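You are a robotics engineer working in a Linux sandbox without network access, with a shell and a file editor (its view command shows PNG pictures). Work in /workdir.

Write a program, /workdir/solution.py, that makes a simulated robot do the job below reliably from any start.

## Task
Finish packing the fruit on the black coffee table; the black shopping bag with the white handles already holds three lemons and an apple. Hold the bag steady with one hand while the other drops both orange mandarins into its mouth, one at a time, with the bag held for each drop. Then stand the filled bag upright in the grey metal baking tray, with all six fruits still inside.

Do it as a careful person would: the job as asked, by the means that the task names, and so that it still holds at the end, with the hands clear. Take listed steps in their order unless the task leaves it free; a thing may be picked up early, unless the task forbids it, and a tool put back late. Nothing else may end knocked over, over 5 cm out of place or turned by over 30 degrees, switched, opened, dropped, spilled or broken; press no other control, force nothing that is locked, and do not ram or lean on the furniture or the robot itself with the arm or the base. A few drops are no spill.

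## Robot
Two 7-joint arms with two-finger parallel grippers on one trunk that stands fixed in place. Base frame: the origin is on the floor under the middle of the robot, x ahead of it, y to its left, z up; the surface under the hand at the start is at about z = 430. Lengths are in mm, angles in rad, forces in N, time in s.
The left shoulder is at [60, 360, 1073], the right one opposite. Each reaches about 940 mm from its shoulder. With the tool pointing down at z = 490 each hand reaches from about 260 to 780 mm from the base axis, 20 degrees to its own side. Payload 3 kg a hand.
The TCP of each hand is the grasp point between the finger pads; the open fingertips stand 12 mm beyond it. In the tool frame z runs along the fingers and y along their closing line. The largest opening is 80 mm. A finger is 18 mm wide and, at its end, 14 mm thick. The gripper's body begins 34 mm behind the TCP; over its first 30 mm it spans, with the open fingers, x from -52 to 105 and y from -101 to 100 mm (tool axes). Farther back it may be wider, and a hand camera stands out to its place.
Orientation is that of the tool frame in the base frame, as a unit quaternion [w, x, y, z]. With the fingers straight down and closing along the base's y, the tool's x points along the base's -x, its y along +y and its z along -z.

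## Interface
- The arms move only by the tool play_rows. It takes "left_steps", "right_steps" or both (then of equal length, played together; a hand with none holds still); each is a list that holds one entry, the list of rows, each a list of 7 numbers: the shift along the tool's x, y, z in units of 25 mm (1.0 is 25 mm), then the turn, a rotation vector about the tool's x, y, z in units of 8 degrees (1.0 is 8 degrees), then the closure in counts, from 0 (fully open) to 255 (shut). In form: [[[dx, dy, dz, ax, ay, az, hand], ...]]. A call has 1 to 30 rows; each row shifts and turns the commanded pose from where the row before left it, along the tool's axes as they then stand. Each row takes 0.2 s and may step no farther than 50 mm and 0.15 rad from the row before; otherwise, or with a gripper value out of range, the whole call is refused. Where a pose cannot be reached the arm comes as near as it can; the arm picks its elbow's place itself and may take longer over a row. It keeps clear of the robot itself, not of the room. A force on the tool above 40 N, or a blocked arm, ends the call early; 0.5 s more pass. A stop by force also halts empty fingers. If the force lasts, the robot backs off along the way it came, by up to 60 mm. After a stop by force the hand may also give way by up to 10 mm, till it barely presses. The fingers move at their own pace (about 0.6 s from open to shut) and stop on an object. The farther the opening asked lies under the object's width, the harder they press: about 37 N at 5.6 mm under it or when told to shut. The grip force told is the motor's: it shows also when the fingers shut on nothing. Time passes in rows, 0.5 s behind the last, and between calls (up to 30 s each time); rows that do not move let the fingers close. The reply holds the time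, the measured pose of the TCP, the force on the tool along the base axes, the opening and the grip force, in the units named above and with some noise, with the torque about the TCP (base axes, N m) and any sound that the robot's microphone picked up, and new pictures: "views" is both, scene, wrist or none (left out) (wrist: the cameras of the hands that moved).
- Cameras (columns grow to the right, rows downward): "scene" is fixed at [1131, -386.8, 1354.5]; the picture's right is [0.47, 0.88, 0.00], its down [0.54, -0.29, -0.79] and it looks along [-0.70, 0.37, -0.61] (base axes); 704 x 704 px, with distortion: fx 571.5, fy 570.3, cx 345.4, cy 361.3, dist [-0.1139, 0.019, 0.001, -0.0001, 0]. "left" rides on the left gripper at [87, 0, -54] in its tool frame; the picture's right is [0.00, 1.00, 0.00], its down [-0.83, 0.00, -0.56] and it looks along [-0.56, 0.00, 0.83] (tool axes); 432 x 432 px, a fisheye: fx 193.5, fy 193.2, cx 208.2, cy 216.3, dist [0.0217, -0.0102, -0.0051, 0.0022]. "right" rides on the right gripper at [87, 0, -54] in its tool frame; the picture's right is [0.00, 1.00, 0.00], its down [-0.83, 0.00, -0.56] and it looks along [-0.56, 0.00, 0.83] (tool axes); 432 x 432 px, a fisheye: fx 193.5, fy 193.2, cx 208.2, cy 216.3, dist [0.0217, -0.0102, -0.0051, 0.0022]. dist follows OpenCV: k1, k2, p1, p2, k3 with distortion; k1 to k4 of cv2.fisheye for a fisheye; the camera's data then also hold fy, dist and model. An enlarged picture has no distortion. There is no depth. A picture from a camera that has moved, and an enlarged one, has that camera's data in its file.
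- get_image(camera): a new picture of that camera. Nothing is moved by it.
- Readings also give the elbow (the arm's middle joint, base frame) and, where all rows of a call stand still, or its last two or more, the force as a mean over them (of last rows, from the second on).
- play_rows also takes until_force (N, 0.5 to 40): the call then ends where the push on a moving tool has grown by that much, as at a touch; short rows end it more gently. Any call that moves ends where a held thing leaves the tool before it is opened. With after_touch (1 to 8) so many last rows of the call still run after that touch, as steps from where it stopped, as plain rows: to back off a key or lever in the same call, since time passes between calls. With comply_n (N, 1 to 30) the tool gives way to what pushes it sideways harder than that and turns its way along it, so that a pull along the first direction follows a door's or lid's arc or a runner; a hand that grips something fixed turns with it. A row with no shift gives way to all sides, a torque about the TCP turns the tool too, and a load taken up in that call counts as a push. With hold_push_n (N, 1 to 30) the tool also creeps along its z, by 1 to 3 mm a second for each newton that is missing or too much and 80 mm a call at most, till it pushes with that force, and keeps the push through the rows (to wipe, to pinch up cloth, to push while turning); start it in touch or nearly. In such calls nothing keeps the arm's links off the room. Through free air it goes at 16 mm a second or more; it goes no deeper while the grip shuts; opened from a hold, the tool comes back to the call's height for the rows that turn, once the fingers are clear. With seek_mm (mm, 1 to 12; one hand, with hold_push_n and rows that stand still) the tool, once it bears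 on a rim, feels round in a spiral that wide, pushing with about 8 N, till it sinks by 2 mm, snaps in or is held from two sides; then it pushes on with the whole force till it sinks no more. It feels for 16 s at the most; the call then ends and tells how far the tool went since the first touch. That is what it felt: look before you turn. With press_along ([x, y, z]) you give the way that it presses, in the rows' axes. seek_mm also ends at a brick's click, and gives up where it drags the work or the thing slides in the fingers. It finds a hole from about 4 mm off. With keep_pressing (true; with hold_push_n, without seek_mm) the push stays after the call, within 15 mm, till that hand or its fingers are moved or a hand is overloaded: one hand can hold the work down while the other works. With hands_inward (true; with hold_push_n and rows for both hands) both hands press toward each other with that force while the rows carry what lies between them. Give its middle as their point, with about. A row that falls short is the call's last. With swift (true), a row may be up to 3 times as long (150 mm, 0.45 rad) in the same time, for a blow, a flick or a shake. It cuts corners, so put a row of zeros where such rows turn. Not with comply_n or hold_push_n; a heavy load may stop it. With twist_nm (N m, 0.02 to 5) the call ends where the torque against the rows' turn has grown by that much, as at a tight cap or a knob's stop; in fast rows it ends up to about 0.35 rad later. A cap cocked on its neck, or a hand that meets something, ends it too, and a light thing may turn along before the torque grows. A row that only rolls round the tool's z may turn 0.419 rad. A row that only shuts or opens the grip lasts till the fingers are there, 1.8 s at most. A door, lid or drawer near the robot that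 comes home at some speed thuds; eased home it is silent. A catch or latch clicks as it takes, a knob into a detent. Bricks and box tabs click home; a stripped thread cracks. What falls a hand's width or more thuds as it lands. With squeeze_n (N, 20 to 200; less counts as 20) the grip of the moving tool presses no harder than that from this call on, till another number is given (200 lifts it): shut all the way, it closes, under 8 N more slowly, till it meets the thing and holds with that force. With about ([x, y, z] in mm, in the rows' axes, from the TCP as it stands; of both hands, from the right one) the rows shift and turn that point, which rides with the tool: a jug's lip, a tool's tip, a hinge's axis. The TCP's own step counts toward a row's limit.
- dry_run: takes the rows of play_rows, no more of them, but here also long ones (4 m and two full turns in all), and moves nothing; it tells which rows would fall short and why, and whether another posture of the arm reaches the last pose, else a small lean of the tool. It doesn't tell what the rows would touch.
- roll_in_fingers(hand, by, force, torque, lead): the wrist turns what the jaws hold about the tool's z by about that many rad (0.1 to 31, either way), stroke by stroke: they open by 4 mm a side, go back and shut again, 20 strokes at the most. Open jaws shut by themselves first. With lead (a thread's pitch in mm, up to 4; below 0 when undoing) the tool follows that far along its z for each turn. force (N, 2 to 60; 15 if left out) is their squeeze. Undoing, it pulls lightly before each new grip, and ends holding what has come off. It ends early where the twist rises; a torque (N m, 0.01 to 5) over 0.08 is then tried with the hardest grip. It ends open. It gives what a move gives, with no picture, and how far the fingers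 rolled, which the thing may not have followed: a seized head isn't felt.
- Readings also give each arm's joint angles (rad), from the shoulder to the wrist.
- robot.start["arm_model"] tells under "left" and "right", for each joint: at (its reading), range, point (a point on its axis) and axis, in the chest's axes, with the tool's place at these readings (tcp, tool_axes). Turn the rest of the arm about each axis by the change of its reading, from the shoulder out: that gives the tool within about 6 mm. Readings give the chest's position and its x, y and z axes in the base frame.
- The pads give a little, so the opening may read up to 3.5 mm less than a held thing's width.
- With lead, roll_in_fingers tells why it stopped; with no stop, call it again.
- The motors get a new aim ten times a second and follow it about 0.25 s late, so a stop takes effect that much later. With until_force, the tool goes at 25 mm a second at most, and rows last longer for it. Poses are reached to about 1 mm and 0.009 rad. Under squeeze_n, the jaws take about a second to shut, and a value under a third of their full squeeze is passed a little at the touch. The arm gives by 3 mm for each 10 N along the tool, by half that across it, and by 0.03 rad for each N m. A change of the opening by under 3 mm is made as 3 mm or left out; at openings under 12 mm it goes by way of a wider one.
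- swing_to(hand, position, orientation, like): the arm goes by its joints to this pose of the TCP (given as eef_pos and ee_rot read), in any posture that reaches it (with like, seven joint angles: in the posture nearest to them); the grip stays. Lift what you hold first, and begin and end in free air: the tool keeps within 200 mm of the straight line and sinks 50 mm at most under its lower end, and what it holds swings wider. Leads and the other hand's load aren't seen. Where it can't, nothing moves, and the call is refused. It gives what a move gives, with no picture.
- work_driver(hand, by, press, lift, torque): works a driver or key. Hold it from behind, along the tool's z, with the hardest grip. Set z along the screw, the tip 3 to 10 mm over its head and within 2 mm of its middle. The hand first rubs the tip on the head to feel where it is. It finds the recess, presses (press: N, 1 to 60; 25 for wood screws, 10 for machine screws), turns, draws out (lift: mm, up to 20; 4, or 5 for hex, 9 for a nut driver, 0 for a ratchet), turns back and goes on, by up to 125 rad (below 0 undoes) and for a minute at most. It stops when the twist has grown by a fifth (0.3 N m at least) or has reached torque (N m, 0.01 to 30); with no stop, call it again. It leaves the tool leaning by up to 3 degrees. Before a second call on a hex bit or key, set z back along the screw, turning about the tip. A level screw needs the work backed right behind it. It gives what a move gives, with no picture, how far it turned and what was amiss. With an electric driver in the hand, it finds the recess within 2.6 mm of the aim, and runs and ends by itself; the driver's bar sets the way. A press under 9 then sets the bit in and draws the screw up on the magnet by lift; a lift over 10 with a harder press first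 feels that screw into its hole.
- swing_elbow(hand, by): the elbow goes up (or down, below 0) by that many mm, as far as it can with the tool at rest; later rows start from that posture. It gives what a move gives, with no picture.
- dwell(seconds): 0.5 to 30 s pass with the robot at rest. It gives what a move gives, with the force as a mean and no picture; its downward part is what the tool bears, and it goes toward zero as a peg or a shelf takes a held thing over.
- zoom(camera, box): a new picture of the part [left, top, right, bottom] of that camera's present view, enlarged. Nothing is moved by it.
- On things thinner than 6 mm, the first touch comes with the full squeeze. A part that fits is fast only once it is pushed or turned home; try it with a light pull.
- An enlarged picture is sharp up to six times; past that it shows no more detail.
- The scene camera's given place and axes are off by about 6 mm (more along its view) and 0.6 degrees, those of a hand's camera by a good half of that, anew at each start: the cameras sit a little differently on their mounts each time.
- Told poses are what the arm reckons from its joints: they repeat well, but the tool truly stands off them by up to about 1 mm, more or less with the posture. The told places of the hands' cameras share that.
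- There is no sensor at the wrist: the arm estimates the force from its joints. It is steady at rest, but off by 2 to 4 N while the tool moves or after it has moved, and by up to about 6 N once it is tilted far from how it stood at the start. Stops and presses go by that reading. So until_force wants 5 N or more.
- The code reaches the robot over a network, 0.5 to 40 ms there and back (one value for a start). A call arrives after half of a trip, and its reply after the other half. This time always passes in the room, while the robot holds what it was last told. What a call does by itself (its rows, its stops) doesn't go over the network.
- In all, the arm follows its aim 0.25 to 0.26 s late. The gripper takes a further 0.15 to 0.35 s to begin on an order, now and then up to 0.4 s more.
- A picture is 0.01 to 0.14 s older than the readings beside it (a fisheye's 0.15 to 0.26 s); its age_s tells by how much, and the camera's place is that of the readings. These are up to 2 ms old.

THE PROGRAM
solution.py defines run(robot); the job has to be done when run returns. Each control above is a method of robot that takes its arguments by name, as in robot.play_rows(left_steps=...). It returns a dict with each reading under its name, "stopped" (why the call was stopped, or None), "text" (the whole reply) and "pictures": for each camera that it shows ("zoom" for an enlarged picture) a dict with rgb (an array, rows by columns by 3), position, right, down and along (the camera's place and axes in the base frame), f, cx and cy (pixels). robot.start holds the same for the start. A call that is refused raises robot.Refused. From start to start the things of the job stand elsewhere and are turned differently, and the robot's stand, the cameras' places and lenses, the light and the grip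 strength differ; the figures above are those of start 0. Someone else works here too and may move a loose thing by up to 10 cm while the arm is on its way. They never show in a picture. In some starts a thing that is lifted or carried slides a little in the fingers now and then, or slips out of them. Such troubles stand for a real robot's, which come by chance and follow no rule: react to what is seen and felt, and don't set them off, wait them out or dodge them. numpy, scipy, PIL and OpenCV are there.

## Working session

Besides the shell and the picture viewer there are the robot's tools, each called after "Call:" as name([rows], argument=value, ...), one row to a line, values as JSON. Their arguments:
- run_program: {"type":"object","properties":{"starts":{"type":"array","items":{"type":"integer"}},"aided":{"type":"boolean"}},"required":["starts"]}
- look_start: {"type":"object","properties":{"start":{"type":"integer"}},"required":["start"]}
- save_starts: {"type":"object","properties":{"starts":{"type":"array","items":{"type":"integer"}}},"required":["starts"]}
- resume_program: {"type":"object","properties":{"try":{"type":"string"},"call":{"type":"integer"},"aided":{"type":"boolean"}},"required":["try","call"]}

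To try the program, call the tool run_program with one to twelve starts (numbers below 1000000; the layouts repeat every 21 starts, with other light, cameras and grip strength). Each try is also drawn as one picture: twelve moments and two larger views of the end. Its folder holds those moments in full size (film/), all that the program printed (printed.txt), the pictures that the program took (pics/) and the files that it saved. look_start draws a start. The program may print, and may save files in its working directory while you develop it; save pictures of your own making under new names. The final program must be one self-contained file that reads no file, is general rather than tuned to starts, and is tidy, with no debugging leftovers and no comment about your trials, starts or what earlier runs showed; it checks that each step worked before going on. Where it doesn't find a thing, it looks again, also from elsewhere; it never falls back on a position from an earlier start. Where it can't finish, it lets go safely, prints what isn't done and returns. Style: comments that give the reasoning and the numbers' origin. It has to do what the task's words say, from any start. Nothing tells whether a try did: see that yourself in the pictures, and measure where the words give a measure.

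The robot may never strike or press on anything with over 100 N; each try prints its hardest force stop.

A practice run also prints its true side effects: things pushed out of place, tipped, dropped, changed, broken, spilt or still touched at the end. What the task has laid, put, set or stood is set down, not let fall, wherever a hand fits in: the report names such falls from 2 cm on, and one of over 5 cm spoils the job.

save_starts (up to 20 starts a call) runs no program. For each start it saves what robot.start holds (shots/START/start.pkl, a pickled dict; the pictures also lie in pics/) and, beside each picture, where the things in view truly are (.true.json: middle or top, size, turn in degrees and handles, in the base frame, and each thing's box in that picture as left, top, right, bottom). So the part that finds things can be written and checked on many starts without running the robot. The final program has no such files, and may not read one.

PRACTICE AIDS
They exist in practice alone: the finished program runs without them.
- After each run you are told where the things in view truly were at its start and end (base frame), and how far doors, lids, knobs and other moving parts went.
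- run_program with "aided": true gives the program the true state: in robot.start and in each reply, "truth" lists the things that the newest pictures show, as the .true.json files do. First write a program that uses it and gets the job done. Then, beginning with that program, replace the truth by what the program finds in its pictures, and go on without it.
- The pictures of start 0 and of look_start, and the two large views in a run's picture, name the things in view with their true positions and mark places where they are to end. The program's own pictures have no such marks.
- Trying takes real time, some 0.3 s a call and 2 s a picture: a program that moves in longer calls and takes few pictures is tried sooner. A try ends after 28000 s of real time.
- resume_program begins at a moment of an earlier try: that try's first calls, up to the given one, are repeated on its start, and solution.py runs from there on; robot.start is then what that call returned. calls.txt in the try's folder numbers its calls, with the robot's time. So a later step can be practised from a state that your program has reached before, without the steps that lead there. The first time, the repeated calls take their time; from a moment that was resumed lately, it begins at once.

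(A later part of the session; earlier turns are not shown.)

```bash
cd /workdir/dev && cat p3_plan.py
```

```text
# ---------------------------------------------------------------- planning
# A tool pose is a 3 x 4 array: the tool's axes as columns, then the TCP. Every action has the same
# form: the arm swings to a pose at travel height, in the posture that the action needs, goes down
# along straight lines, and comes back the same way.

TRAVEL_Z = 930.0        # a swing may sink by 50; a held mandarin then still clears the handles by 40
HOVER = 100.0           # a hand stops this far before a grip, to look
STAND_FRONT, STAND_Z = 190.0, (675.0, 745.0)    # the plate that carries the arms
SWIVELS = (0.0, -0.6, 0.6)


def make_poses(positions, frames):
    return np.concatenate([frames, np.broadcast_to(positions, frames.shape[:-1])[..., None]], -1)


def moved(poses, shift):
    return make_poses(poses[..., 3] + shift, poses[..., :3])


def backed_off(poses, distance):
    """The poses drawn back along the fingers."""
    return moved(poses, -distance * poses[..., 2])


def descents(*stops):
    """Paths (..., stop, 3, 4) from travel height straight down to the first stop, and on."""
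    rise = np.maximum(TRAVEL_Z - stops[0][..., 2, 3], 0)
    return np.stack([moved(stops[0], rise[..., None] * [0, 0, 1]), *stops], -3)


def subdivide(paths, length, angle):
    """The paths in steps of at most so many mm and rad, as many for each, without their start."""
    steps = []
    stops = np.moveaxis(paths, -3, 0)
    for start, end in zip(stops, stops[1:]):
        way = end[..., 3] - start[..., 3]
        twist = rotation_vector(end[..., :3] @ start[..., :3].swapaxes(-1, -2))
        count = max(np.linalg.norm(way, axis=-1).max() / length, np.linalg.norm(twist, axis=-1).max() / angle)
        for part in np.linspace(0, 1, int(np.ceil(count)) + 1)[1:]:
            steps.append(make_poses(start[..., 3] + part * way, rotation(part * twist) @ start[..., :3]))
    return np.stack(steps or [stops[-1]], -3)


def combinations(*values):
    """All combinations of some lists of numbers, one array for each list."""
    return np.array(list(itertools.product(*values)), float).T


def over(flat_distance, height):
    """Distance to an upright prism, from that to its ground plan and the height over its top."""
    both = np.hypot(np.maximum(flat_distance, 0), np.maximum(height, 0))
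    return both + np.minimum(np.maximum(flat_distance, height), 0)


def gap_between(balls, others):
    """Least gap between two sets of balls, for any leading shapes that broadcast."""
    first, second = balls[..., :3], others[..., :3]
    squares = ((first ** 2).sum(-1)[..., :, None] + (second ** 2).sum(-1)[..., None, :]
               - 2 * first @ second.swapaxes(-1, -2))
    return (np.sqrt(np.abs(squares)) - balls[..., :, None, 3] - others[..., None, :, 3]).min((-1, -2))


class Room(namedtuple("Room", "table bag tray clutter mandarins other_arm", defaults=[None] * 4 + [(), None])):
    """What is known to be in an arm's way."""

    def without(self, mandarin):
        return self._replace(mandarins=[other for other in self.mandarins
                                        if np.linalg.norm(other - mandarin) > FRUIT_RADIUS])

    def clutter_distance(self, points):
        cells = np.round((points[..., :2] - GRID[0, 0]) / CELL).astype(int)
        cells = np.clip(cells, 0, np.array(GRID.shape[:2]) - 1)
        return self.clutter[cells[..., 0], cells[..., 1]]

    def clearance(self, balls):
        """Least gap between an arm's balls and all this."""
        middles, radii = balls[..., :3], balls[..., 3]
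        x, z = middles[..., 0], middles[..., 2]
        # The table's height is known far better than any place on it, so less room is needed there.
        gaps = [z - TABLE_Z + 10, over(x - STAND_FRONT, np.abs(z - np.mean(STAND_Z)) - np.ptp(STAND_Z) / 2)]
        gaps += [np.linalg.norm(middles - mandarin, axis=-1) - FRUIT_RADIUS for mandarin in self.mandarins]
        if self.bag:
            wall = np.abs(self.bag.outside(middles, BAG_HALF - 2)) - 2
            gaps.append(over(wall, self.bag.to_own(middles)[..., 2] - BAG_HEIGHT))
        if self.tray:
            rim = np.abs(self.tray.outside(middles, TRAY_HALF - 5)) - 5
            gaps.append(over(rim, z - TABLE_Z - TRAY_HEIGHT) + 4)
            gaps.append(over(self.clutter_distance(middles), z - TABLE_Z - CLUTTER_HEIGHT))
        gap = (np.min(gaps, 0) - radii).min(-1)
        if self.bag:
            handles = np.insert(self.bag.to_base(np.vstack(ARCHES)), 3, HANDLE_RADIUS, axis=1)
            gap = np.minimum(gap, gap_between(balls, handles))
        if self.other_arm is not None:
            gap = np.minimum(gap, gap_between(balls, self.other_arm) - 15)
        return gap


def crowding(gap, least, easy):
    """Cost of a gap: none from `easy` up, 1 at `least`, endless below that."""
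    return np.where(gap < least, np.inf, (np.maximum(easy - gap, 0) / (easy - least)) ** 2)


def strain(arm, joints, miss, room):
    """Cost of postures: for being near things, near a joint's limit or near a straight elbow."""
    to_limits = np.minimum(joints - arm.limits[:, 0], arm.limits[:, 1] - joints)
    # Far down on the table the shoulder (joint 1) has to go to its limit; the others never need to.
    cost = (3 * crowding(room.clearance(arm.balls(joints)), 8, 35) + crowding(to_limits[..., 1], -0.01, 0.12)
            + 2 * crowding(np.delete(to_limits, 1, -1).min(-1), 0.08, 0.4)
            + crowding(joints[..., 3], 0.62, 1.1))     # the elbow is straight at 0.47
    return np.where(miss < 2, cost, np.inf)


def rehearse(arm, joints, paths, room):
    """Follow tool paths in the model. Gives each one's worst strain and its joints at every step."""
    steps = subdivide(paths, 45, 0.2)
    track = np.repeat(joints[:, None], steps.shape[1] + 1, 1)
    worst = np.zeros(len(paths))
    for index in range(steps.shape[1]):
        alive = np.isfinite(worst)
        if not alive.any():
            break
        now = before = track[alive, index]
        for _ in range(4):
            now, miss = arm.step(now, steps[alive, index])
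        # Where a joint races, the wrist is flipping over, and the real arm may go another way.
        cost = strain(arm, now, miss, room) + 2 * crowding(-np.abs(now - before).max(1), -0.5, -0.25)
        worst[alive] = np.maximum(worst[alive], cost)
        track[alive, index + 1] = now
    return worst, track


Options = namedtuple("Options", "index cost top bottom")


def weigh(arm, joints, paths, costs, room, keep=60):
    """The best ways down some paths, each with its cost and its postures at the top and the bottom."""
    goals = paths[:, -1]
    # Most are ruled out by the hand's bulk at the goal alone, which needs no joints.
    shape = np.vstack([finger_balls(80), HAND_BALLS])
    middles = goals[:, None, :, 3] + shape[:, :3] @ goals[..., :3].swapaxes(1, 2)
    balls = np.dstack([middles, np.broadcast_to(shape[:, 3], middles.shape[:2])])
    at_goal = costs + 3 * crowding(room.clearance(balls), 8, 35)
    index = np.argsort(at_goal)[:min(np.isfinite(at_goal).sum(), 900)]
    if not len(index):
        return Options(index, np.zeros(0), np.zeros((0, 7)), np.zeros((0, 7)))
    bottom, miss = arm.solve(goals[np.tile(index, len(SWIVELS))], np.repeat(SWIVELS, len(index)))
    index = np.tile(index, len(SWIVELS))
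    # Plain postures and short swings are preferred: they are the easiest to foretell.
    cost = costs[index] + 0.2 * (bottom[:, [2, 4]] ** 2).sum(1) + 0.08 * np.abs(bottom - joints).sum(1)
    at_goal = strain(arm, bottom, miss, room)
    order = np.argsort(cost + at_goal)[:keep]
    index, cost, bottom, at_goal = index[order], cost[order], bottom[order], at_goal[order]
    on_the_way, track = rehearse(arm, bottom, paths[index, ::-1], room)
    top = track[:, -1]
    swing = joints + np.linspace(0.1, 1, 10)[:, None, None] * (top - joints)
    cost += np.maximum(at_goal, on_the_way) + 3 * crowding(room.clearance(arm.balls(swing)).min(0), 8, 45)
    order = np.argsort(cost)[:np.isfinite(cost).sum()]
    return Options(index[order], cost[order], top[order], bottom[order])


Plan = namedtuple("Plan", "cost path top bottom")


def best_plan(arm, joints, paths, costs, room):
    options = weigh(arm, joints, paths, costs, room)
    if not len(options.index):
        return None
    return Plan(options.cost[0], paths[options.index[0]], options.top[0], options.bottom[0])


def tool_frames(spin, pitch, roll):
    """Tool frames from angles in deg: pitch is about the closing line, roll across it."""
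    spin, pitch, roll = np.radians([spin, pitch, roll])
    return turn("z", spin) @ turn("x", roll) @ turn("y", pitch) @ DOWN


def plan_pick(arm, joints, room, mandarin, up_in_tool=(0, 0, -1)):
    """A path to the hover pose and on around a mandarin, with the tool best tilted as given."""
    away = (mandarin - arm.shoulder)[:2]
    if np.linalg.norm(away) > 695:
        return None
    spin, pitch, roll = combinations(range(0, 360, 12), range(-40, 41, 8), (-8, 0, 8))
    frames = tool_frames(spin, pitch, roll)
    # The TCP goes 3 above the equator, so that the fingertips stay off the table. At the end of
    # the arm's reach (680) it stays up to 4 higher and 4 nearer; the pads still span the equator.
    short = np.clip((np.linalg.norm(away) - 665) / 4, 0, 4)
    grips = make_poses(mandarin + [*(-short * unit(away)), 3 + short], frames)
    costs = 2 * ((frames[:, 2] - up_in_tool) ** 2).sum(1) + (roll / 16) ** 2
    return best_plan(arm, joints, descents(backed_off(grips, HOVER), grips), costs, room.without(mandarin))


def plan_drop(arm, joints, room):
    """A path to a pose low over the half of the bag's mouth that the holding hand leaves free."""
    away_x, away_y = -np.sign(room.bag.to_own(room.other_arm[:2, :3].mean(0))[:2])
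    x, y, height, lean_x, lean_y, spin = combinations((25, 42), (0, 25, 50), (45, 70, 100), (15, 30, 45),
                                                      (0, 15, 30, 45), range(0, 360, 20))
    frames = room.bag.frame @ tool_frames(0 * x, away_x * lean_x, -away_y * lean_y) @ turn("z", np.radians(spin))
    drops = make_poses(room.bag.to_base(np.c_[away_x * x, away_y * y, BAG_HEIGHT + height]), frames)
    # With a level closing line the mandarin falls straight, instead of rolling off the lower finger.
    # The other fruit lies at the bag's ends, so its middle is preferred.
    costs = height / 60 + (lean_x / 60) ** 2 + (y / 35) ** 2 + (frames[:, 2, 1] / 0.4) ** 2
    return best_plan(arm, joints, descents(backed_off(drops, HOVER), drops), costs, room)


def plan_look(arm, joints, room, eye, spins):
    """A path that brings the camera to a place, or near it, looking down, at one of some spins (rad)."""
    spin, pitch, back, up = combinations(np.degrees(spins), (32, 16), (0, 70, 140), (0, 60))
    frames = tool_frames(spin, pitch, 0 * spin)
    eyes = eye + np.outer(up, [0, 0, 1]) + np.outer(back, unit((arm.shoulder - eye) * [1, 1, 0]))
    looks = make_poses(eyes - frames @ CAMERA_AT, frames)
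    return best_plan(arm, joints, descents(looks), (32 - pitch) / 30 + back / 70 + up / 100, room)


def plan_hold(arm, joints, room, wall):
    """A path onto the rim of one long wall, towards the end on the arm's own side.

    A flat wall gives a firm pinch. A round handle does not, and pinching it crumples the bag.
    """
    end = np.sign(room.bag.to_own(arm.shoulder * [1, 3, 1])[1])
    along, lean, spin = combinations(range(10, 61, 10), range(-12, 31, 6), (90, -90))
    frames = room.bag.frame @ turn("x", -end * np.radians(lean)) @ tool_frames(spin, 0 * spin, 0 * spin)
    # 12 under the rim the pads lie wholly on the wall, and the palm stays 22 over it.
    places = np.outer(along, [0, end, 0]) + [wall * WALL_X, 0, BAG_HEIGHT - 12]
    grips = make_poses(room.bag.to_base(places), frames)
    # The further the forearm, some 400 up, stands out from the bag's middle, the more room the other hand has.
    costs = (200 - along - 400 * np.radians(lean)) / 20
    return best_plan(arm, joints, descents(backed_off(grips, HOVER), grips), costs, room)


# The bag is carried with shut fingers round each handle's bar: behind the pads they leave a gap, from
# 14 to 26 behind the TCP, that holds the bar like a ring and so cannot let it slip.
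RING_DEPTH = 20.0
# Which bar, where along it, which way round, and the tool's tilts (deg) at the way's start and end.
Ring = namedtuple("Ring", "side along flip first_lean last_lean last_pitch")


def ring_poses(ring, places, parts):
    """Poses (..., place, 3, 4) of a hand round a bar. It turns about the bar as the way goes on."""
    poses = []
    for place, part in zip(places, parts):
        lean = ring.first_lean + part * (ring.last_lean - ring.first_lean)
        frames = tool_frames(0 * lean, part * ring.last_pitch, -ring.side * lean) @ turn("z", np.pi * ring.flip)
        bar = np.stack([ring.along, ring.side * HANDLE_Y, BAR_HEIGHT + 0 * lean], -1)
        poses.append(backed_off(make_poses(place.to_base(bar), place.frame @ frames), -RING_DEPTH))
    return np.stack(poses, -3)


def plan_way(room, start, end):
    """Cost and poses of the bag's way, turning early or late, straight or on a bow.

    It goes as low as the things under it allow, so that it has no way to fall if a grip fails.
    """
    part = np.linspace(0, 1, 11)
    shell = np.vstack(outline(BAG_HALF, 0))
    sideways = unit(np.cross([0, 0, 1], end.foot - start.foot))
    best = np.inf, None
    for (begin, finish), bow in itertools.product(((0, 1), (0, 0.6), (0.3, 0.8), (0.5, 1)), (0, -50, 50)):
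        feet = start.foot + np.outer(part, end.foot - start.foot) + np.outer(bow * np.sin(np.pi * part), sideways)
        yaws = start.yaw + (end.yaw - start.yaw) * np.clip((part - begin) / (finish - begin), 0, 1)
        places = [Placed([x, y, TABLE_Z, yaw, 0, 0]) for (x, y, _), yaw in zip(feet, yaws)]
        swept = np.array([place.to_base(shell) for place in places[1:]])
        # The clutter's plan is drawn about 10 too large.
        gap = min(room.clutter_distance(swept).min() + 10, swept[..., 0].min() - STAND_FRONT)
        over_fruit = any(place.outside(mandarin, BAG_HALF) < FRUIT_RADIUS + 12
                         for place in places[1:] for mandarin in room.mandarins)
        height = TABLE_Z + 15 + (2 * (FRUIT_Z - TABLE_Z) if over_fruit else TRAY_HEIGHT)
        cost = crowding(gap, 8, 50) + over_fruit + abs(bow) / 200 + 0.1 * (1 - finish + begin)
        if cost < best[0]:
            best = cost, [Placed([*place.foot[:2], height, *place.pose[3:]]) for place in places]
    return best


def ring_options(arm, joints, room, side, along, way):
    """The best rings that one arm can keep along a way, each with its plan and the arm's balls in time."""
    leans = (-30, -15, 0, 15, 30, 45)
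    starts = combinations([side], [along], (0, 1), leans, [0], [0])
    grips = ring_poses(Ring(*starts), [room.bag], [0])[:, 0]
    # The palm ends closer to the bar than any clearance allows, so the last 12 are left unchecked.
    paths = descents(backed_off(grips, HOVER), backed_off(grips, 12))
    down = weigh(arm, joints, paths, ((Ring(*starts).first_lean - 25) / 40) ** 2, room)
    if not len(down.index):
        return []
    # More pitch than this would bring the palm down on the bar.
    start, last_lean, last_pitch = combinations(range(len(down.index)), leans, (-18, -9, 0, 9, 18))
    down = Options(*(values[start.astype(int)] for values in down))
    rings = Ring(*starts[:4, down.index], last_lean, last_pitch)
    poses = ring_poses(rings, [room.bag, *way], np.r_[0, np.linspace(0, 1, len(way) - 1), 1])
    onward = np.concatenate([paths[down.index, -1:], poses, backed_off(poses[:, -1:], HOVER)], 1)
    costs, track = rehearse(arm, down.bottom, onward, Room())
    costs += down.cost + ((last_lean - 25) / 40) ** 2 + (last_pitch / 11) ** 2
    moments = np.linspace(0, track.shape[1] - 1, 12).astype(int)
    return [(Plan(costs[pick], paths[down.index[pick]], down.top[pick], down.bottom[pick]),
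             Ring(*np.array(rings)[:, pick]), arm.balls(track[pick, moments]))
            for pick in np.argsort(costs)[:min(np.isfinite(costs).sum(), 50)]]


Carry = namedtuple("Carry", "cost end plans rings")


def plan_carry(arms, joints, room, goal, balance):
    """Rings round both handles that both arms can keep all the way to a goal, either way round.

    `balance` is the place along the bars that lies over the middle of the bag's weight.
    """
    bag = room.bag
    nearest = wrap(goal.yaw - bag.yaw, np.pi)
    best = Carry(np.inf, None, None, None)
    # Rings that are staggered about that place still balance the bag, and help an arm that is at its reach.
    for stagger, swing, left_side in itertools.product((0, -24, 24), (nearest, nearest - np.copysign(np.pi, nearest)),
                                                       (1, -1)):
        end = Placed([*goal.foot, bag.yaw + swing, 0, 0])
        crossed = any(place.frame[1, 1] * left_side < -0.6 for place in (bag, end))
        if crossed or abs(swing) > np.radians(135) or (stagger and best.cost < 5):
            continue
        way_cost, way = plan_way(room, bag, end)
        options = [ring_options(arms[hand], joints[hand], room, left_side * SIDE[hand],
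                                balance + stagger * SIDE[hand], [*way, end]) if way else [] for hand in HANDS]
        for pair in itertools.product(*options):
            plans, rings, balls = zip(*pair)
            cost = way_cost + abs(stagger) / 16 + plans[0].cost + plans[1].cost
            if cost < best.cost:
                cost += 3 * crowding(gap_between(*balls).min(), 20, 80)
            if cost < best.cost:
                best = Carry(cost, end, dict(zip(HANDS, plans)), dict(zip(HANDS, rings)))
    return best if best.end else None
```

```bash
cd /workdir/dev && cat p4_job.py | head -420
```

```text
# ---------------------------------------------------------------- moving

SQUEEZE = 20            # the least there is; it carries either load and neither dents nor crumples
TOUCH = 9               # the force reading wanders by up to 4 while the arm moves
# Openings that mean a thing is held: its thickness, less what the pads give.
HELD_WIDTH = {"mandarin": (42, 68), "rim": (1.2, 9), "handle": (-1, 5)}


class Setback(Exception):
    """A step did not work out; the job is taken up again from a fresh look."""


class Body:
    """The robot's controls, in poses instead of rows."""

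    def __init__(self, robot):
        self.robot = robot
        self.reading = dict(robot.start)
        self.arms = {hand: Arm(hand, robot.start) for hand in HANDS}
        self.load = dict.fromkeys(HANDS)
        self.way_back = {hand: [] for hand in HANDS}

    def pose(self, hand):
        w, *xyz = self.reading[hand + "_ee_rot"]
        return make_poses(self.reading[hand + "_eef_pos"], Rotation.from_quat([*xyz, w]).as_matrix())

    def joints(self, hand):
        return np.array(self.reading[hand + "_joint angles"], float)

    def width(self, hand):
        return self.reading[hand + "_gripper_width"]

    def balls(self, hand):
        return self.arms[hand].balls(self.joints(hand), self.width(hand))

    def holding(self, load):
        return [hand for hand in HANDS if self.load[hand] == load]

    def view(self, hand):
        self.reading.update(self.robot.get_image(camera=hand))
        own = self.balls(hand)[:16] + [0, 0, 0, 3]      # fingers and palm
        if self.load[hand] == "mandarin":
            own = np.vstack([own, [*self.pose(hand)[:, 3], FRUIT_RADIUS + 8]])
        return View(self.reading["pictures"][hand], np.vstack([own, self.balls(OTHER[hand]) + [0, 0, 0, 8]]))

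    def rows(self, hand, steps):
        rows, before = [], self.pose(hand)
        for step in steps:
            shift = before[:, :3].T @ (step[:, 3] - before[:, 3])
            twist = rotation_vector(before[:, :3].T @ step[:, :3])
            rows.append([*map(float, shift / 25), *map(float, np.degrees(twist) / 8), 255 * bool(self.load[hand])])
            before = step
        return [rows]

    def follow(self, paths, length=35, angle=0.12, **options):
        """Move hands together through poses, by so many mm and rad a row. Gives why it stopped, if it did."""
        hands = list(paths)
        steps = subdivide(np.array([[self.pose(hand), *paths[hand]] for hand in hands]), length, angle)
        for part in np.array_split(steps, -(-steps.shape[1] // 30), axis=1):
            rows = {hand + "_steps": self.rows(hand, own) for hand, own in zip(hands, part)}
            self.reading.update(self.robot.play_rows(**rows, **options))
            if self.reading["stopped"]:
                return self.reading["stopped"]
            for hand, own in zip(hands, part):
                if np.linalg.norm(self.pose(hand)[:, 3] - own[-1, :, 3]) > 8:
                    return f"the {hand} hand fell short"
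        return None

    def move(self, paths, length=35, angle=0.12, **options):
        """Follow paths and make sure that the hands arrived with what they held."""
        stopped = self.follow(paths, length, angle, **options)
        self.check_grips()
        if stopped:
            raise Setback(stopped)

    def enter(self, hand, plan):
        """Swing to the top of a planned path and go down to its first stop."""
        top, first = plan.path[:2]
        *xyz, w = Rotation.from_matrix(top[:, :3]).as_quat().tolist()
        self.reading.update(self.robot.swing_to(hand=hand, position=top[:, 3].tolist(), orientation=[w, *xyz],
                                                like=plan.top.tolist()))
        self.check_grips()
        if self.reading["stopped"]:
            raise Setback(self.reading["stopped"])
        if top[2, 3] > first[2, 3]:
            self.way_back[hand] = [top]
            self.move({hand: [first]})

    def approach(self, grips):
        """Bring hands from their hover poses to grips, slowly enough to stop at a touch."""
        for hand, grip in grips.items():
            self.way_back[hand] = list(descents(backed_off(grip, HOVER))[::-1])
        self.move({hand: [backed_off(grip, HOVER * 0.7)] for hand, grip in grips.items()}, 20)
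        self.move({hand: [grip] for hand, grip in grips.items()}, 5, until_force=TOUCH)

    def retreat(self, hands):
        """Go back the way the hands came: along the fingers first, or they would hook a handle."""
        paths = {hand: self.way_back[hand] for hand in hands if self.way_back[hand]}
        if len({len(path) for path in paths.values()}) > 1:
            for hand in paths:
                self.retreat([hand])
        elif paths:
            stopped = self.follow(paths, 25)
            if not stopped:
                self.way_back.update({hand: [] for hand in paths})
            self.check_grips()
            if stopped:
                raise Setback(stopped)

    def set_grip(self, hands, load):
        """Shut hands on a load, or open them with None."""
        self.load.update(dict.fromkeys(hands, load))
        rows = {hand + "_steps": [[[0] * 6 + [255 * bool(load)]] * 4] for hand in hands}
        self.reading.update(self.robot.play_rows(**rows, squeeze_n=SQUEEZE))

    def lost(self):
        """The hands that are shut without their load between the fingers."""
        return [hand for hand, load in self.load.items()
                if load and not HELD_WIDTH[load][0] < self.width(hand) < HELD_WIDTH[load][1]]

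    def check_grips(self):
        for hand in self.lost():
            raise Setback(f"the {hand} hand does not hold the {self.load[hand]}")


# ---------------------------------------------------------------- the job

LOOK_SPINS = np.radians([0, -45, 45, -90, 90, 180])
LEVEL = np.radians(3)       # the cameras' errors fake a lean up to this; on the tray's rim it is more
TOP = [0, 0, BAR_HEIGHT]


class Job:
    def __init__(self, robot):
        self.body = Body(robot)
        self.room = Room()
        self.way_round = 0.0            # evidence so far that room.bag is the right way round
        self.inside = FRUIT_AT_START    # fruit in the bag, as last counted
        self.wanted = FRUIT_AT_END      # less, once a fruit has been searched for in vain
        self.dropper = None
        self.rings = {}
        # The place along the bars at which the bag hangs upright: first guessed between their middle and its own.
        self.balance = HANDLE_SHIFT / 2
        self.turned_back = False
        self.left_upright = False       # whether the bag was seen upright as the hands last let go of it

    def room_for(self, hand):
        return self.room._replace(other_arm=self.body.balls(OTHER[hand]))

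    def plan(self, planner, hand, *arguments):
        return planner(self.body.arms[hand], self.body.joints(hand), self.room_for(hand), *arguments)

    def act(self, planner, hand, *arguments):
        """Plan an action and go to its first stop. Gives its last pose."""
        plan = self.plan(planner, hand, *arguments)
        if plan is None:
            self.park(hand)     # a swing that is blocked from here may be free from there
            plan = self.plan(planner, hand, *arguments)
        if plan is None:
            raise Setback(f"the {hand} arm has no free way")
        self.body.enter(hand, plan)
        return plan.path[-1]

    def bag_hand(self):
        """The hand on the bag's side."""
        return "right" if self.room.bag and self.room.bag.foot[1] < 0 else "left"

    # ---- looking

    def look_from(self, hand, eye, spins=LOOK_SPINS):
        """The view from about a place, in a list that is empty if the hand cannot go there."""
        plan = self.plan(plan_look, hand, np.array(eye, float), spins)
        if plan is None:
            return []
        self.body.enter(hand, plan)
        view = self.body.view(hand)
        self.body.retreat([hand])
        return [view]

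    def park(self, *hands):
        """Go to the places high over the hands' own sides, which overlook the table."""
        # The first hand gets a second turn, in case the other one was in its way.
        for hand in hands + hands[:-1]:
            plan = self.plan(plan_look, hand, np.array([520, 290 * SIDE[hand], 1100.0]), [0.0])
            if plan and np.abs(plan.top - self.body.joints(hand)).max() > 0.1:
                self.body.enter(hand, plan)

    def looks(self):
        """More and more views of the table: from both sides first, then from further places."""
        free = [hand for hand in HANDS if self.body.load[hand] != "rim"]
        self.park(*free)
        views = [self.body.view(hand) for hand in free]
        yield views
        # Between them these places see the table on all sides of the bag, wherever it stands.
        for x, y in ((620, 0), (380, 0), (700, 250), (700, -250), (330, 450), (330, -450), (620, 500), (620, -500)):
            hand = max(free, key=lambda hand: SIDE[hand] * (y or -SIDE[self.bag_hand()]))
            views += self.look_from(hand, [x, y, 1000])
            self.park(hand)
            yield views

    def note_bag(self, bag, views, at_handles=False):
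        """Take over a sighting of the bag, keeping count of which way round it stands."""
        # Only the tray's rim can make it lean, and only two hands near the handles see a lean truly.
        if bag.lean < LEVEL or not (at_handles and self.near_tray(bag, 20)):
            bag = upright(views, bag)
            # Its height is then that of its ground, which is known better than it is seen.
            bag = Placed([*bag.foot[:2], TABLE_Z + TRAY_FLOOR * self.near_tray(bag, 0), bag.yaw, 0, 0])
        if self.room.bag and np.cos(bag.yaw - self.room.bag.yaw) < 0:
            bag = other_way_round(bag)
        self.way_round += rim_evidence(views, bag) - rim_evidence(views, other_way_round(bag))
        if self.way_round < 0:
            bag, self.way_round = other_way_round(bag), -self.way_round
        self.room = self.room._replace(bag=bag)

    def interpret(self, views):
        """Find all the things in some views. Gives what is missing, or None."""
        if not self.body.holding("rim"):
            fit = find_bag(views, self.room)
            if not good(fit, 14):
                return "the bag"
            self.note_bag(fit.placed, views)
        if not self.room.table:
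            self.room = self.room._replace(table=find_table(views, self.room.bag))
        table, bag, tray, clutter = self.room[:4]
        fit = find_tray(views, self.room)
        # From afar a faint tray will do at first: it is measured from near by before it is used.
        if good(fit, 20) or (not tray and fit.share >= 0.6):
            if not tray or np.linalg.norm((fit.placed.foot - tray.foot)[:2]) > 15:
                tray, clutter = fit.placed, find_clutter(views, table, bag, fit.placed)
        if not tray:
            return "the tray"
        self.room = Room(table, bag, tray, clutter, find_mandarins(views, table, bag))
        return "a mandarin" if self.fruit_known() < self.wanted else None

    def fruit_known(self):
        return self.inside + len(self.room.mandarins) + len(self.body.holding("mandarin"))

    def survey(self):
        """Look over the table till everything is found. Gives the views."""
        for views in self.looks():
            missing = self.interpret(views)
            if not missing:
                return views
        if missing != "a mandarin":
            raise Setback(f"cannot find {missing}")
        self.wanted = self.fruit_known()
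        return views

    def see_bag(self, limit):
        """Look at the handles with both hands; the bag must still be where it was, within a limit."""
        views = [self.body.view(hand) for hand in HANDS]
        fit = find_bag(views, self.room)
        shift = (fit.placed.to_base(TOP) - self.room.bag.to_base(TOP))[:2]
        if np.cos(fit.placed.yaw - self.room.bag.yaw) < 0:
            shift = (other_way_round(fit.placed).to_base(TOP) - self.room.bag.to_base(TOP))[:2]
        # So near by, shade hides a part of the handles from the fit.
        if fit.share < 0.5 or fit.visible < 6 or np.linalg.norm(shift) > limit:
            raise Setback("the bag is no longer where it was")
        return fit.placed, views

    def close_in(self, grips, load, limit):
        """Go in from the hover poses, see that the bag is still there, and shut."""
        self.body.approach(grips)
        self.see_bag(limit)
        self.body.set_grip(list(grips), load)
        self.body.check_grips()

    def release(self):
        """Let go of the standing bag. Hands that leave the handles stop to see whether it leans."""
        hands = self.body.holding("rim") + self.body.holding("handle")
        if not hands:
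            return
        hovers = {hand: backed_off(self.body.pose(hand), HOVER) for hand in hands}
        self.body.way_back.update({hand: list(descents(hovers[hand])[::-1]) for hand in hands})
        self.body.set_grip(hands, None)
        if len(hands) == 2:
            self.left_upright = False
            self.body.move({hand: [hovers[hand]] for hand in hands}, 25)
            self.note_bag(*self.see_bag(60), at_handles=True)
            self.left_upright = self.room.bag.lean < LEVEL
        self.body.retreat(hands)

    # ---- mandarins

    def pick(self, hand, mandarin):
        grip = self.act(plan_pick, hand, mandarin)
        seen = self.see_mandarin(hand, mandarin, 25)
        self.body.approach({hand: moved(grip, seen - mandarin)})
        self.see_mandarin(hand, seen, 13)       # the open fingers leave it 12 on either side
        self.body.set_grip([hand], "mandarin")
        self.body.check_grips()
        self.room = self.room.without(seen)
        self.body.retreat([hand])

    def see_mandarin(self, hand, expected, limit):
        seen = centre_fruit(self.body.view(hand), expected)
        if seen is None or np.linalg.norm(seen - expected) > limit:
            raise Setback("the mandarin is no longer where it was")
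        return seen

    def put_down(self, hand, for_other_hand=True):
        """Set the held mandarin on a free place of the table, where the other hand reaches it too."""
        room, arms = self.room, self.body.arms
        places = level(FRUIT_Z - TABLE_Z)[::8, ::8].reshape(-1, 3)
        space = np.min([-room.table.outside(places, TABLE_HALF), room.bag.outside(places, BAG_HALF) - 20,
                        room.tray.outside(places, TRAY_HALF), room.clutter_distance(places) - 40,
                        *(np.linalg.norm(places - other, axis=1) - 50 for other in room.mandarins)], 0)
        reach = np.max([np.linalg.norm((places - arms[user].shoulder)[:, :2], axis=1)
                        for user in (HANDS if for_other_hand else [hand])], 0)
        cost = crowding(space, 35, 90) + crowding(-reach, -670, -590)
        holder = self.holder_balls(hand) if for_other_hand else None
        for index in np.argsort(cost)[:min(np.isfinite(cost).sum(), 12)]:
            # Held at the tilt that it was picked with, it comes to lie on its flat side and stays.
            plan = self.plan(plan_pick, hand, places[index], self.body.pose(hand)[2, :3])
            if plan and (not for_other_hand or self.can_pick(OTHER[hand], places[index], holder)):
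                break
        else:
            raise Setback("there is no free place for the mandarin")
        self.body.enter(hand, plan)
        self.body.way_back[hand] = list(plan.path[-2::-1])
        self.body.move({hand: [moved(plan.path[-1], [0, 0, 15])]}, 20)
        self.body.follow({hand: [moved(plan.path[-1], [0, 0, -2])]}, 1.5, until_force=6)
        self.body.set_grip([hand], None)
        self.room = room._replace(mandarins=[*room.mandarins, places[index]])
        self.body.retreat([hand])

    def best_hold(self, holder):
        """The hold, on either long wall, that is easiest together with the other hand's drop."""
        arms, dropper = self.body.arms, OTHER[holder]
        best = np.inf, None
        for hold in filter(None, (self.plan(plan_hold, holder, wall) for wall in (-1, 1))):
            room = self.room._replace(other_arm=arms[holder].balls(hold.bottom))
            drop = plan_drop(arms[dropper], self.body.joints(dropper), room)
            if drop and hold.cost + drop.cost < best[0]:
                best = hold.cost + drop.cost, hold
        if not best[1]:
            raise Setback("one hand cannot hold the bag while the other reaches its mouth")
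        return best[1]

    def holder_balls(self, holder):
        """The holding arm, as it holds the bag or is going to."""
        if self.body.load[holder] == "rim":
            return self.body.balls(holder)
        return self.body.arms[holder].balls(self.best_hold(holder).bottom)

    def can_pick(self, hand, mandarin, other_arm):
        room = self.room._replace(other_arm=other_arm)
        return plan_pick(self.body.arms[hand], self.body.joints(hand), room, mandarin) is not None

    def bring_within_reach(self):
        """Let the holding hand first move any mandarin that the dropping hand cannot get at."""
        holder = OTHER[self.dropper]
        holding = self.holder_balls(holder)
        for mandarin in self.room.mandarins:
            if not self.can_pick(self.dropper, mandarin, holding):
                self.release()
                self.park(self.dropper)
                self.pick(holder, mandarin)
                self.put_down(holder)

    def hold(self, hand):
        plan = self.best_hold(hand)
        self.body.enter(hand, plan)
        # From here too little of the handles shows to aim by; the open fingers leave the wall 38 a side.
        self.see_bag(30)
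        self.close_in({hand: plan.path[-1]}, "rim", 30)
        self.inside = max(count_fruit(self.body.view(hand), self.room.bag), self.inside)

    def drop(self, hand):
        """Let the mandarin fall into the held bag; the holding hand's camera sees it arrive."""
        self.body.approach({hand: self.act(plan_drop, hand)})
        self.body.set_grip([hand], None)
        self.body.retreat([hand])
        before, self.inside = self.inside, count_fruit(self.body.view(OTHER[hand]), self.room.bag)
        if self.inside <= before:
            raise Setback("the mandarin does not show in the bag")

    def pack(self):
        self.dropper = dropper = self.dropper or OTHER[self.bag_hand()]
        holder = OTHER[dropper]
        if self.body.load[holder] == "mandarin":
            self.put_down(holder)
        self.bring_within_reach()
        if not self.body.load[holder]:
            self.hold(holder)
        shoulder = self.body.arms[dropper].shoulder
        while self.room.mandarins or self.body.load[dropper]:
            if not self.body.load[dropper]:
                self.pick(dropper, max(self.room.mandarins, key=lambda place: np.linalg.norm(place - shoulder)))
            self.drop(dropper)
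        self.release()

    # ---- the bag

    def measure_tray(self):
        """Fit the tray from near by: from straight above, or from all sides if the bag stands on it."""
        tray, bag = self.room.tray, self.room.bag
        yaw = wrap(tray.yaw, np.pi)
        if self.near_tray(bag, 0):
            spots = [([x, y, 470], LOOK_SPINS) for x, y in ((0, 270), (230, 0), (0, -270), (-230, 0))]
        else:
            spots = [([0, 0, 350], [yaw + spin]) for spin in (0, np.pi)]    # both ways round, so that errors cancel
        views = []
        for spot, spins in spots:
            eye = tray.to_base(spot)
            hand = "left" if eye[1] > 0 else "right"
            self.park(OTHER[hand])
            views += self.look_from(hand, eye, spins)
        for views in itertools.chain([views] if views else [], self.looks()):
            fit = find_tray(views, self.room)
            if good(fit, 20):
                self.room = self.room._replace(tray=fit.placed)
                if np.linalg.norm((fit.placed.foot - tray.foot)[:2]) < 40:
                    return
                self.room = self.room._replace(clutter=find_clutter(views, *self.room[:3]))
                raise Setback("the tray is no longer where it was")
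        raise Setback("cannot find the tray")

    def near_tray(self, bag, margin):
```

```bash
cd /workdir/dev && cat p4_job.py | tail -n +421; cat dbg.py build.sh lg.sh
```

```text
        """Whether the bag's foot lies over a part of the tray, give or take a margin."""
        tray = self.room.tray
        return bool(tray) and tray.outside(bag.to_base(np.vstack(outline(BAG_HALF, 0))), TRAY_HALF).min() < margin

    def take_handles(self, rings):
        """From the hover poses, where both bars show best: aim anew, and close the rings round them."""
        planned_yaw = self.room.bag.yaw
        self.note_bag(*self.see_bag(20), at_handles=True)
        if np.cos(self.room.bag.yaw - planned_yaw) < 0:
            raise Setback("the bag stands the other way round")
        self.rings = rings
        self.close_in({hand: ring_poses(rings[hand], [self.room.bag], [0])[0] for hand in HANDS}, "handle", 15)

    def move_bag(self, places, parts):
        """Take the bag through some places, at 50 mm/s: then it hardly swings and its fruit lies still."""
        self.body.move({hand: ring_poses(ring, places, parts) for hand, ring in self.rings.items()}, 10, 0.035)
        self.room = self.room._replace(bag=places[-1])

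    def set_down(self):
        """Lower the hands till the bag stands, with the bars loose in their rings."""
        bag = self.room.bag
        ground = TABLE_Z + TRAY_FLOOR * self.near_tray(bag, 0)
        paths = {}
        for hand in HANDS:
            bar_z = backed_off(self.body.pose(hand), RING_DEPTH)[2, 3]
            paths[hand] = [moved(self.body.pose(hand), [0, 0, min(ground + BAR_HEIGHT - bar_z, 0)])]
        # Only a force means that it stands; a call also ends where the load leaves the hands.
        if "force" not in (self.body.follow(paths, 3, until_force=12) or "force"):
            self.body.follow(paths, 3, until_force=12)
        self.room = self.room._replace(bag=Placed([*bag.foot[:2], ground, bag.yaw, 0, 0]))

    def sight(self):
        """How the hands at the handles see the bag, against its planned pose: its top's shift, its turn, the views.

        The cameras' errors are large so near by, but they stay the same, so changes can be trusted.
        """
        views = [self.body.view(hand) for hand in HANDS]
        fit, bag = fit_bag(views, self.room.bag), self.room.bag
        if fit.share < 0.5:
            raise Setback("the handles have left the hands")
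        return bag.to_own(fit.placed.to_base(TOP)) - TOP, rotation_vector(bag.frame.T @ fit.placed.frame), views

    def check_hanging(self, standing):
        """Shut fingers cannot tell whether they hold a bar, but the bag sinks or tilts if one is out."""
        shift, twist, views = self.sight()
        # In the rings it sinks by 6. With one handle out, the other end on the table, it tilts by 6 deg.
        if shift[2] - standing[0][2] < -18 or abs(twist[0] - standing[1][0]) > np.radians(4.5):
            raise Setback("the bag does not hang from both hands")
        return views

    def find_balance(self, standing):
        """Lift the bag and set it down again, till it stays where it was.

        Hanging askew, it lands with its foot shifted; as it rights itself, the bars slide through the
        rings until these are over its weight. Else it might land on the tray's rim.
        """
        for _ in range(3):
            bag = self.room.bag
            self.move_bag([Placed(bag.pose + [0, 0, 28, 0, 0, 0])], [0])
            self.check_hanging(standing)
            self.set_down()
            shift, twist, _ = self.sight()
            slide, spin = shift[0] - standing[0][0], twist[2] - standing[1][2]
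            self.room = self.room._replace(bag=Placed(bag.shifted(slide).pose + [0, 0, 0, spin, 0, 0]))
            self.rings = {hand: ring._replace(along=ring.along - slide + ring.side * HANDLE_Y * spin)
                          for hand, ring in self.rings.items()}
            self.balance -= slide
            if abs(slide) < 10:
                return

    def tray_has_moved(self, views):
        """From over the tray, its ends show beside the hanging bag."""
        fit = find_tray(views, self.room)
        return fit.share < 0.6 or np.linalg.norm((fit.placed.foot - self.room.tray.foot)[:2]) > 15

    def stand_in_tray(self):
        self.measure_tray()
        self.park(*HANDS)
        goal = Placed([*self.room.tray.foot[:2], TABLE_Z + TRAY_FLOOR, self.room.tray.yaw, 0, 0])
        joints = {hand: self.body.joints(hand) for hand in HANDS}
        carry = plan_carry(self.body.arms, joints, self.room, goal, self.balance)
        if carry is None:
            raise Setback("the arms cannot carry the bag to the tray")
        for hand in (self.bag_hand(), OTHER[self.bag_hand()]):
            self.body.enter(hand, carry.plans[hand])
        self.take_handles(carry.rings)
        standing = self.sight()
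        if not self.near_tray(self.room.bag, 0):
            self.find_balance(standing)
        _, way = plan_way(self.room, self.room.bag, carry.end)
        if not way:
            raise Setback("the bag has no free way")
        parts = np.linspace(0, 1, len(way))
        for stretch in (slice(0, 1), slice(1, 6), slice(6, None)):
            self.move_bag(way[stretch], parts[stretch])
            views = self.check_hanging(standing)
        # Only once: if the tray is merely hard to see from here, the last look will judge.
        if not self.turned_back and self.tray_has_moved(views):
            self.turned_back = True
            self.move_bag(way[::-1], parts[::-1])
            raise Setback("the tray is no longer where it was")
        self.set_down()
        self.release()

    def look_into_bag(self, views):
        """Count the fruit from straight above, which also shows the bag's place best."""
        hand = self.bag_hand()
        above = self.look_from(hand, self.room.bag.to_base([0, 0, BAR_HEIGHT + 130]))
        self.park(hand)
        fit = find_bag(views + above, self.room)
        if not good(fit, 14):
            raise Setback("the bag is no longer where it was")
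        self.note_bag(fit.placed, views + above)
        if above:
            self.inside = count_fruit(above[0], self.room.bag)
        if self.inside < self.wanted:
            raise Setback("a fruit does not show in the bag")

    def stands_in_tray(self):
        corners = self.room.bag.to_base(np.vstack(outline(BAG_HALF, 0, 1)))
        return self.left_upright and self.room.tray.outside(corners, TRAY_HALF).max() < 0

    def recover(self):
        """Bring the hands back up after a setback; a good grip on the standing bag or a fruit is kept."""
        if self.body.holding("handle"):
            self.set_down()
            self.release()
        if self.body.lost():
            self.body.set_grip(self.body.lost(), None)
        self.body.retreat([hand for hand in HANDS if self.body.load[hand] != "rim"])

    def advance(self):
        """Look at how things stand and do the next part. Gives whether there was nothing left to do."""
        self.recover()
        views = self.survey()
        if self.room.mandarins or self.body.holding("mandarin"):
            self.pack()
        elif self.body.holding("rim"):
            self.release()
        else:
            self.look_into_bag(views)
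            if self.stands_in_tray():
                return True
            self.stand_in_tray()
        return False

    def let_go(self):
        """End with empty hands, clear of everything; one step's failing does not hold up the next."""
        steps = [self.recover, *(partial(self.put_down, hand, False) for hand in self.body.holding("mandarin")),
                 self.release, partial(self.park, *HANDS)]
        for step in steps:
            try:
                step()
            except (Setback, self.body.robot.Refused) as setback:
                print("While letting go:", setback)


def run(robot):
    job = Job(robot)
    standing = False
    # Three rounds do it when all goes well: pack, carry, check.
    for _ in range(12):
        try:
            standing = job.advance()
        except (Setback, robot.Refused) as setback:
            print("Setback:", setback)
        if standing:
            break
    else:
        job.let_go()
        print("Not done: the bag has not been seen to stand upright in the tray.")
    if job.room.mandarins:
        print(f"Not done: {len(job.room.mandarins)} of the mandarins still lie on the table.")
    elif job.inside < FRUIT_AT_END:
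        print(f"Not confirmed: {job.inside} of the {FRUIT_AT_END} fruits show in the bag; one may hide another.")
    elif standing:
        print("Done: the bag stands in the tray with all its fruit.")


# ---- dev wrapper
import pickle, time as _time, traceback, inspect
_run = run
class _Proxy:
    def __init__(s, robot):
        s.r = robot; s.start = robot.start; s.Refused = robot.Refused; s.f = open('log.txt', 'w'); s.n = 0; s.last = dict(robot.start)
        s.views = []; s.job = None
    def log(s, *a):
        s.f.write(' '.join(str(x) for x in a) + '\n'); s.f.flush()
    def __getattr__(s, name):
        fn = getattr(s.r, name)
        def call(**kw):
            st = [f.function for f in inspect.stack(0)[1:9]]
            who = '<'.join(x for x in st if x not in ('follow', 'move', '_run', 'run', '_run_code', '_run_module_as_main', '<listcomp>', '<genexpr>', '<module>', 'w', 'call'))[:44]
            s.n += 1
            try: r = fn(**kw)
            except Exception as e:
                s.log(s.n, name, who, 'REFUSED', e); raise
            s.last.update(r)
            hands = [h for h in HANDS if h + '_steps' in kw or kw.get('hand') == h]
            o = ''
            for h in hands:
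                o += ' | %s %s w%.1f F%s' % (h[0], np.round(r[h + '_eef_pos']).astype(int).tolist(), r[h + '_gripper_width'], np.round(r[h + '_wrist_force']).astype(int).tolist())
                if name == 'swing_to': o += ' dq%.2f dp%.1f' % (np.abs(np.array(kw['like']) - r[h + '_joint angles']).max(), np.linalg.norm(np.array(kw['position']) - r[h + '_eef_pos']))
                if name == 'swing_to' or 'until_force' in kw: o += ' q' + str(np.round(r[h + '_joint angles'], 2).tolist())
            if 'heard' in r.get('text', ''): o += ' ' + r['text'][r['text'].index('heard'):][:30].split('\n')[0]
            if 'short by' in r.get('text', ''): o += ' SHORT ' + r['text'][r['text'].index('short by') - 30:][:60].split('\n')[0]
            if name == 'get_image':
                o += ' ' + kw['camera']
                for t in r.get('truth', []):
                    if t['name'] in ('shopping bag', 'baking sheet', 'mandarin'): o += ' %s%s' % (t['name'][0], [int(v) for v in t['centre']] + [int(t['yaw']), int(t['tilt'])])
                s.views.append((s.n, who, dict(s.last, pictures={kw['camera']: r['pictures'][kw['camera']]}), dict(s.job.body.load) if s.job else None, s.job.room._replace(clutter=None) if s.job else None))
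            s.log(s.n, 't%.0f' % s.last['clock'], name[:5], who, o, 'STOP ' + r['stopped'] if r.get('stopped') else '')
            return r
        return call
def _p(x):
    return None if x is None else [round(float(v), 1) for v in (*x.foot, np.degrees(x.yaw), np.degrees(x.lean))]
def run(robot):
    P = _Proxy(robot); g = globals(); t0 = _time.process_time()
    init = Job.__init__
    def ini(self, r): init(self, r); P.job = self
    Job.__init__ = ini
    def wrapf(name, show):
        f = g[name]
        def w(*a, **k):
            r = f(*a, **k); P.log('    ', name, show(r, a)); return r
        g[name] = w
    for n in ('find_bag', 'find_tray'): wrapf(n, lambda r, a: (_p(r.placed), round(float(r.share), 2), int(r.visible)))
    wrapf('upright', lambda r, a: _p(r))
    def wrapm(name, show):
        f = getattr(Job, name)
        def w(*a, **k):
            r = f(*a, **k); P.log('    ', name, show(r, a)); return r
        setattr(Job, name, w)
    wrapm('sight', lambda r, a: (np.round(r[0], 1).tolist(), np.round(np.degrees(r[1]), 1).tolist(), _p(a[0].room.bag)))
    wrapm('stands_in_tray', lambda r, a: (r, _p(a[0].room.bag), _p(a[0].room.tray)))
    wrapf('find_mandarins', lambda r, a: [np.round(m[:2]).tolist() for m in r])
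    wrapf('centre_fruit', lambda r, a: None if r is None else np.round(r[:2], 1).tolist())
    for n in ('plan_pick', 'plan_drop', 'plan_hold'): wrapf(n, lambda r, a: r and (round(float(r.cost), 1), np.round(a[2].bag.to_own(r.path[-1][:, 3])).tolist()))
    wrapf('plan_carry', lambda r, a: r and (round(float(r.cost), 1), _p(r.end), [np.array(x).tolist() for x in r.rings.values()]))
    for n in ('count_fruit',):
        if n in g: wrapf(n, lambda r, a: r)
    S = Setback.__init__
    def si(self, *a): S(self, *a); P.log('SETBACK', *a)
    Setback.__init__ = si
    try: _run(P)
    except Exception:
        P.log(traceback.format_exc()); print(traceback.format_exc()[-600:])
    P.log('cpu %.0f' % (_time.process_time() - t0))
    pickle.dump([(n, who, {k: v for k, v in r.items() if k not in ('arm_model', 'text')}, load, room and [x.pose if x else None for x in room[:3]]) for n, who, r, load, room in P.views], open('views.pkl', 'wb'))
#!/bin/sh
cd /workdir/dev; cat p0_head.py p1_arm.py p2_see.py p3_plan.py p4_job.py > sol.py
[ "$1" = dbg ] && cat sol.py dbg.py > ../solution.py
[ "$1" = final ] && cp sol.py ../solution.py
python3 -m py_compile sol.py
#!/bin/sh
sed -E 's/ m\[[^]]*\]//g; s/ q\[[^]]*\]//g' /workdir/runs/$1/log.txt | grep -v centre_fruit | cut -c1-175
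```

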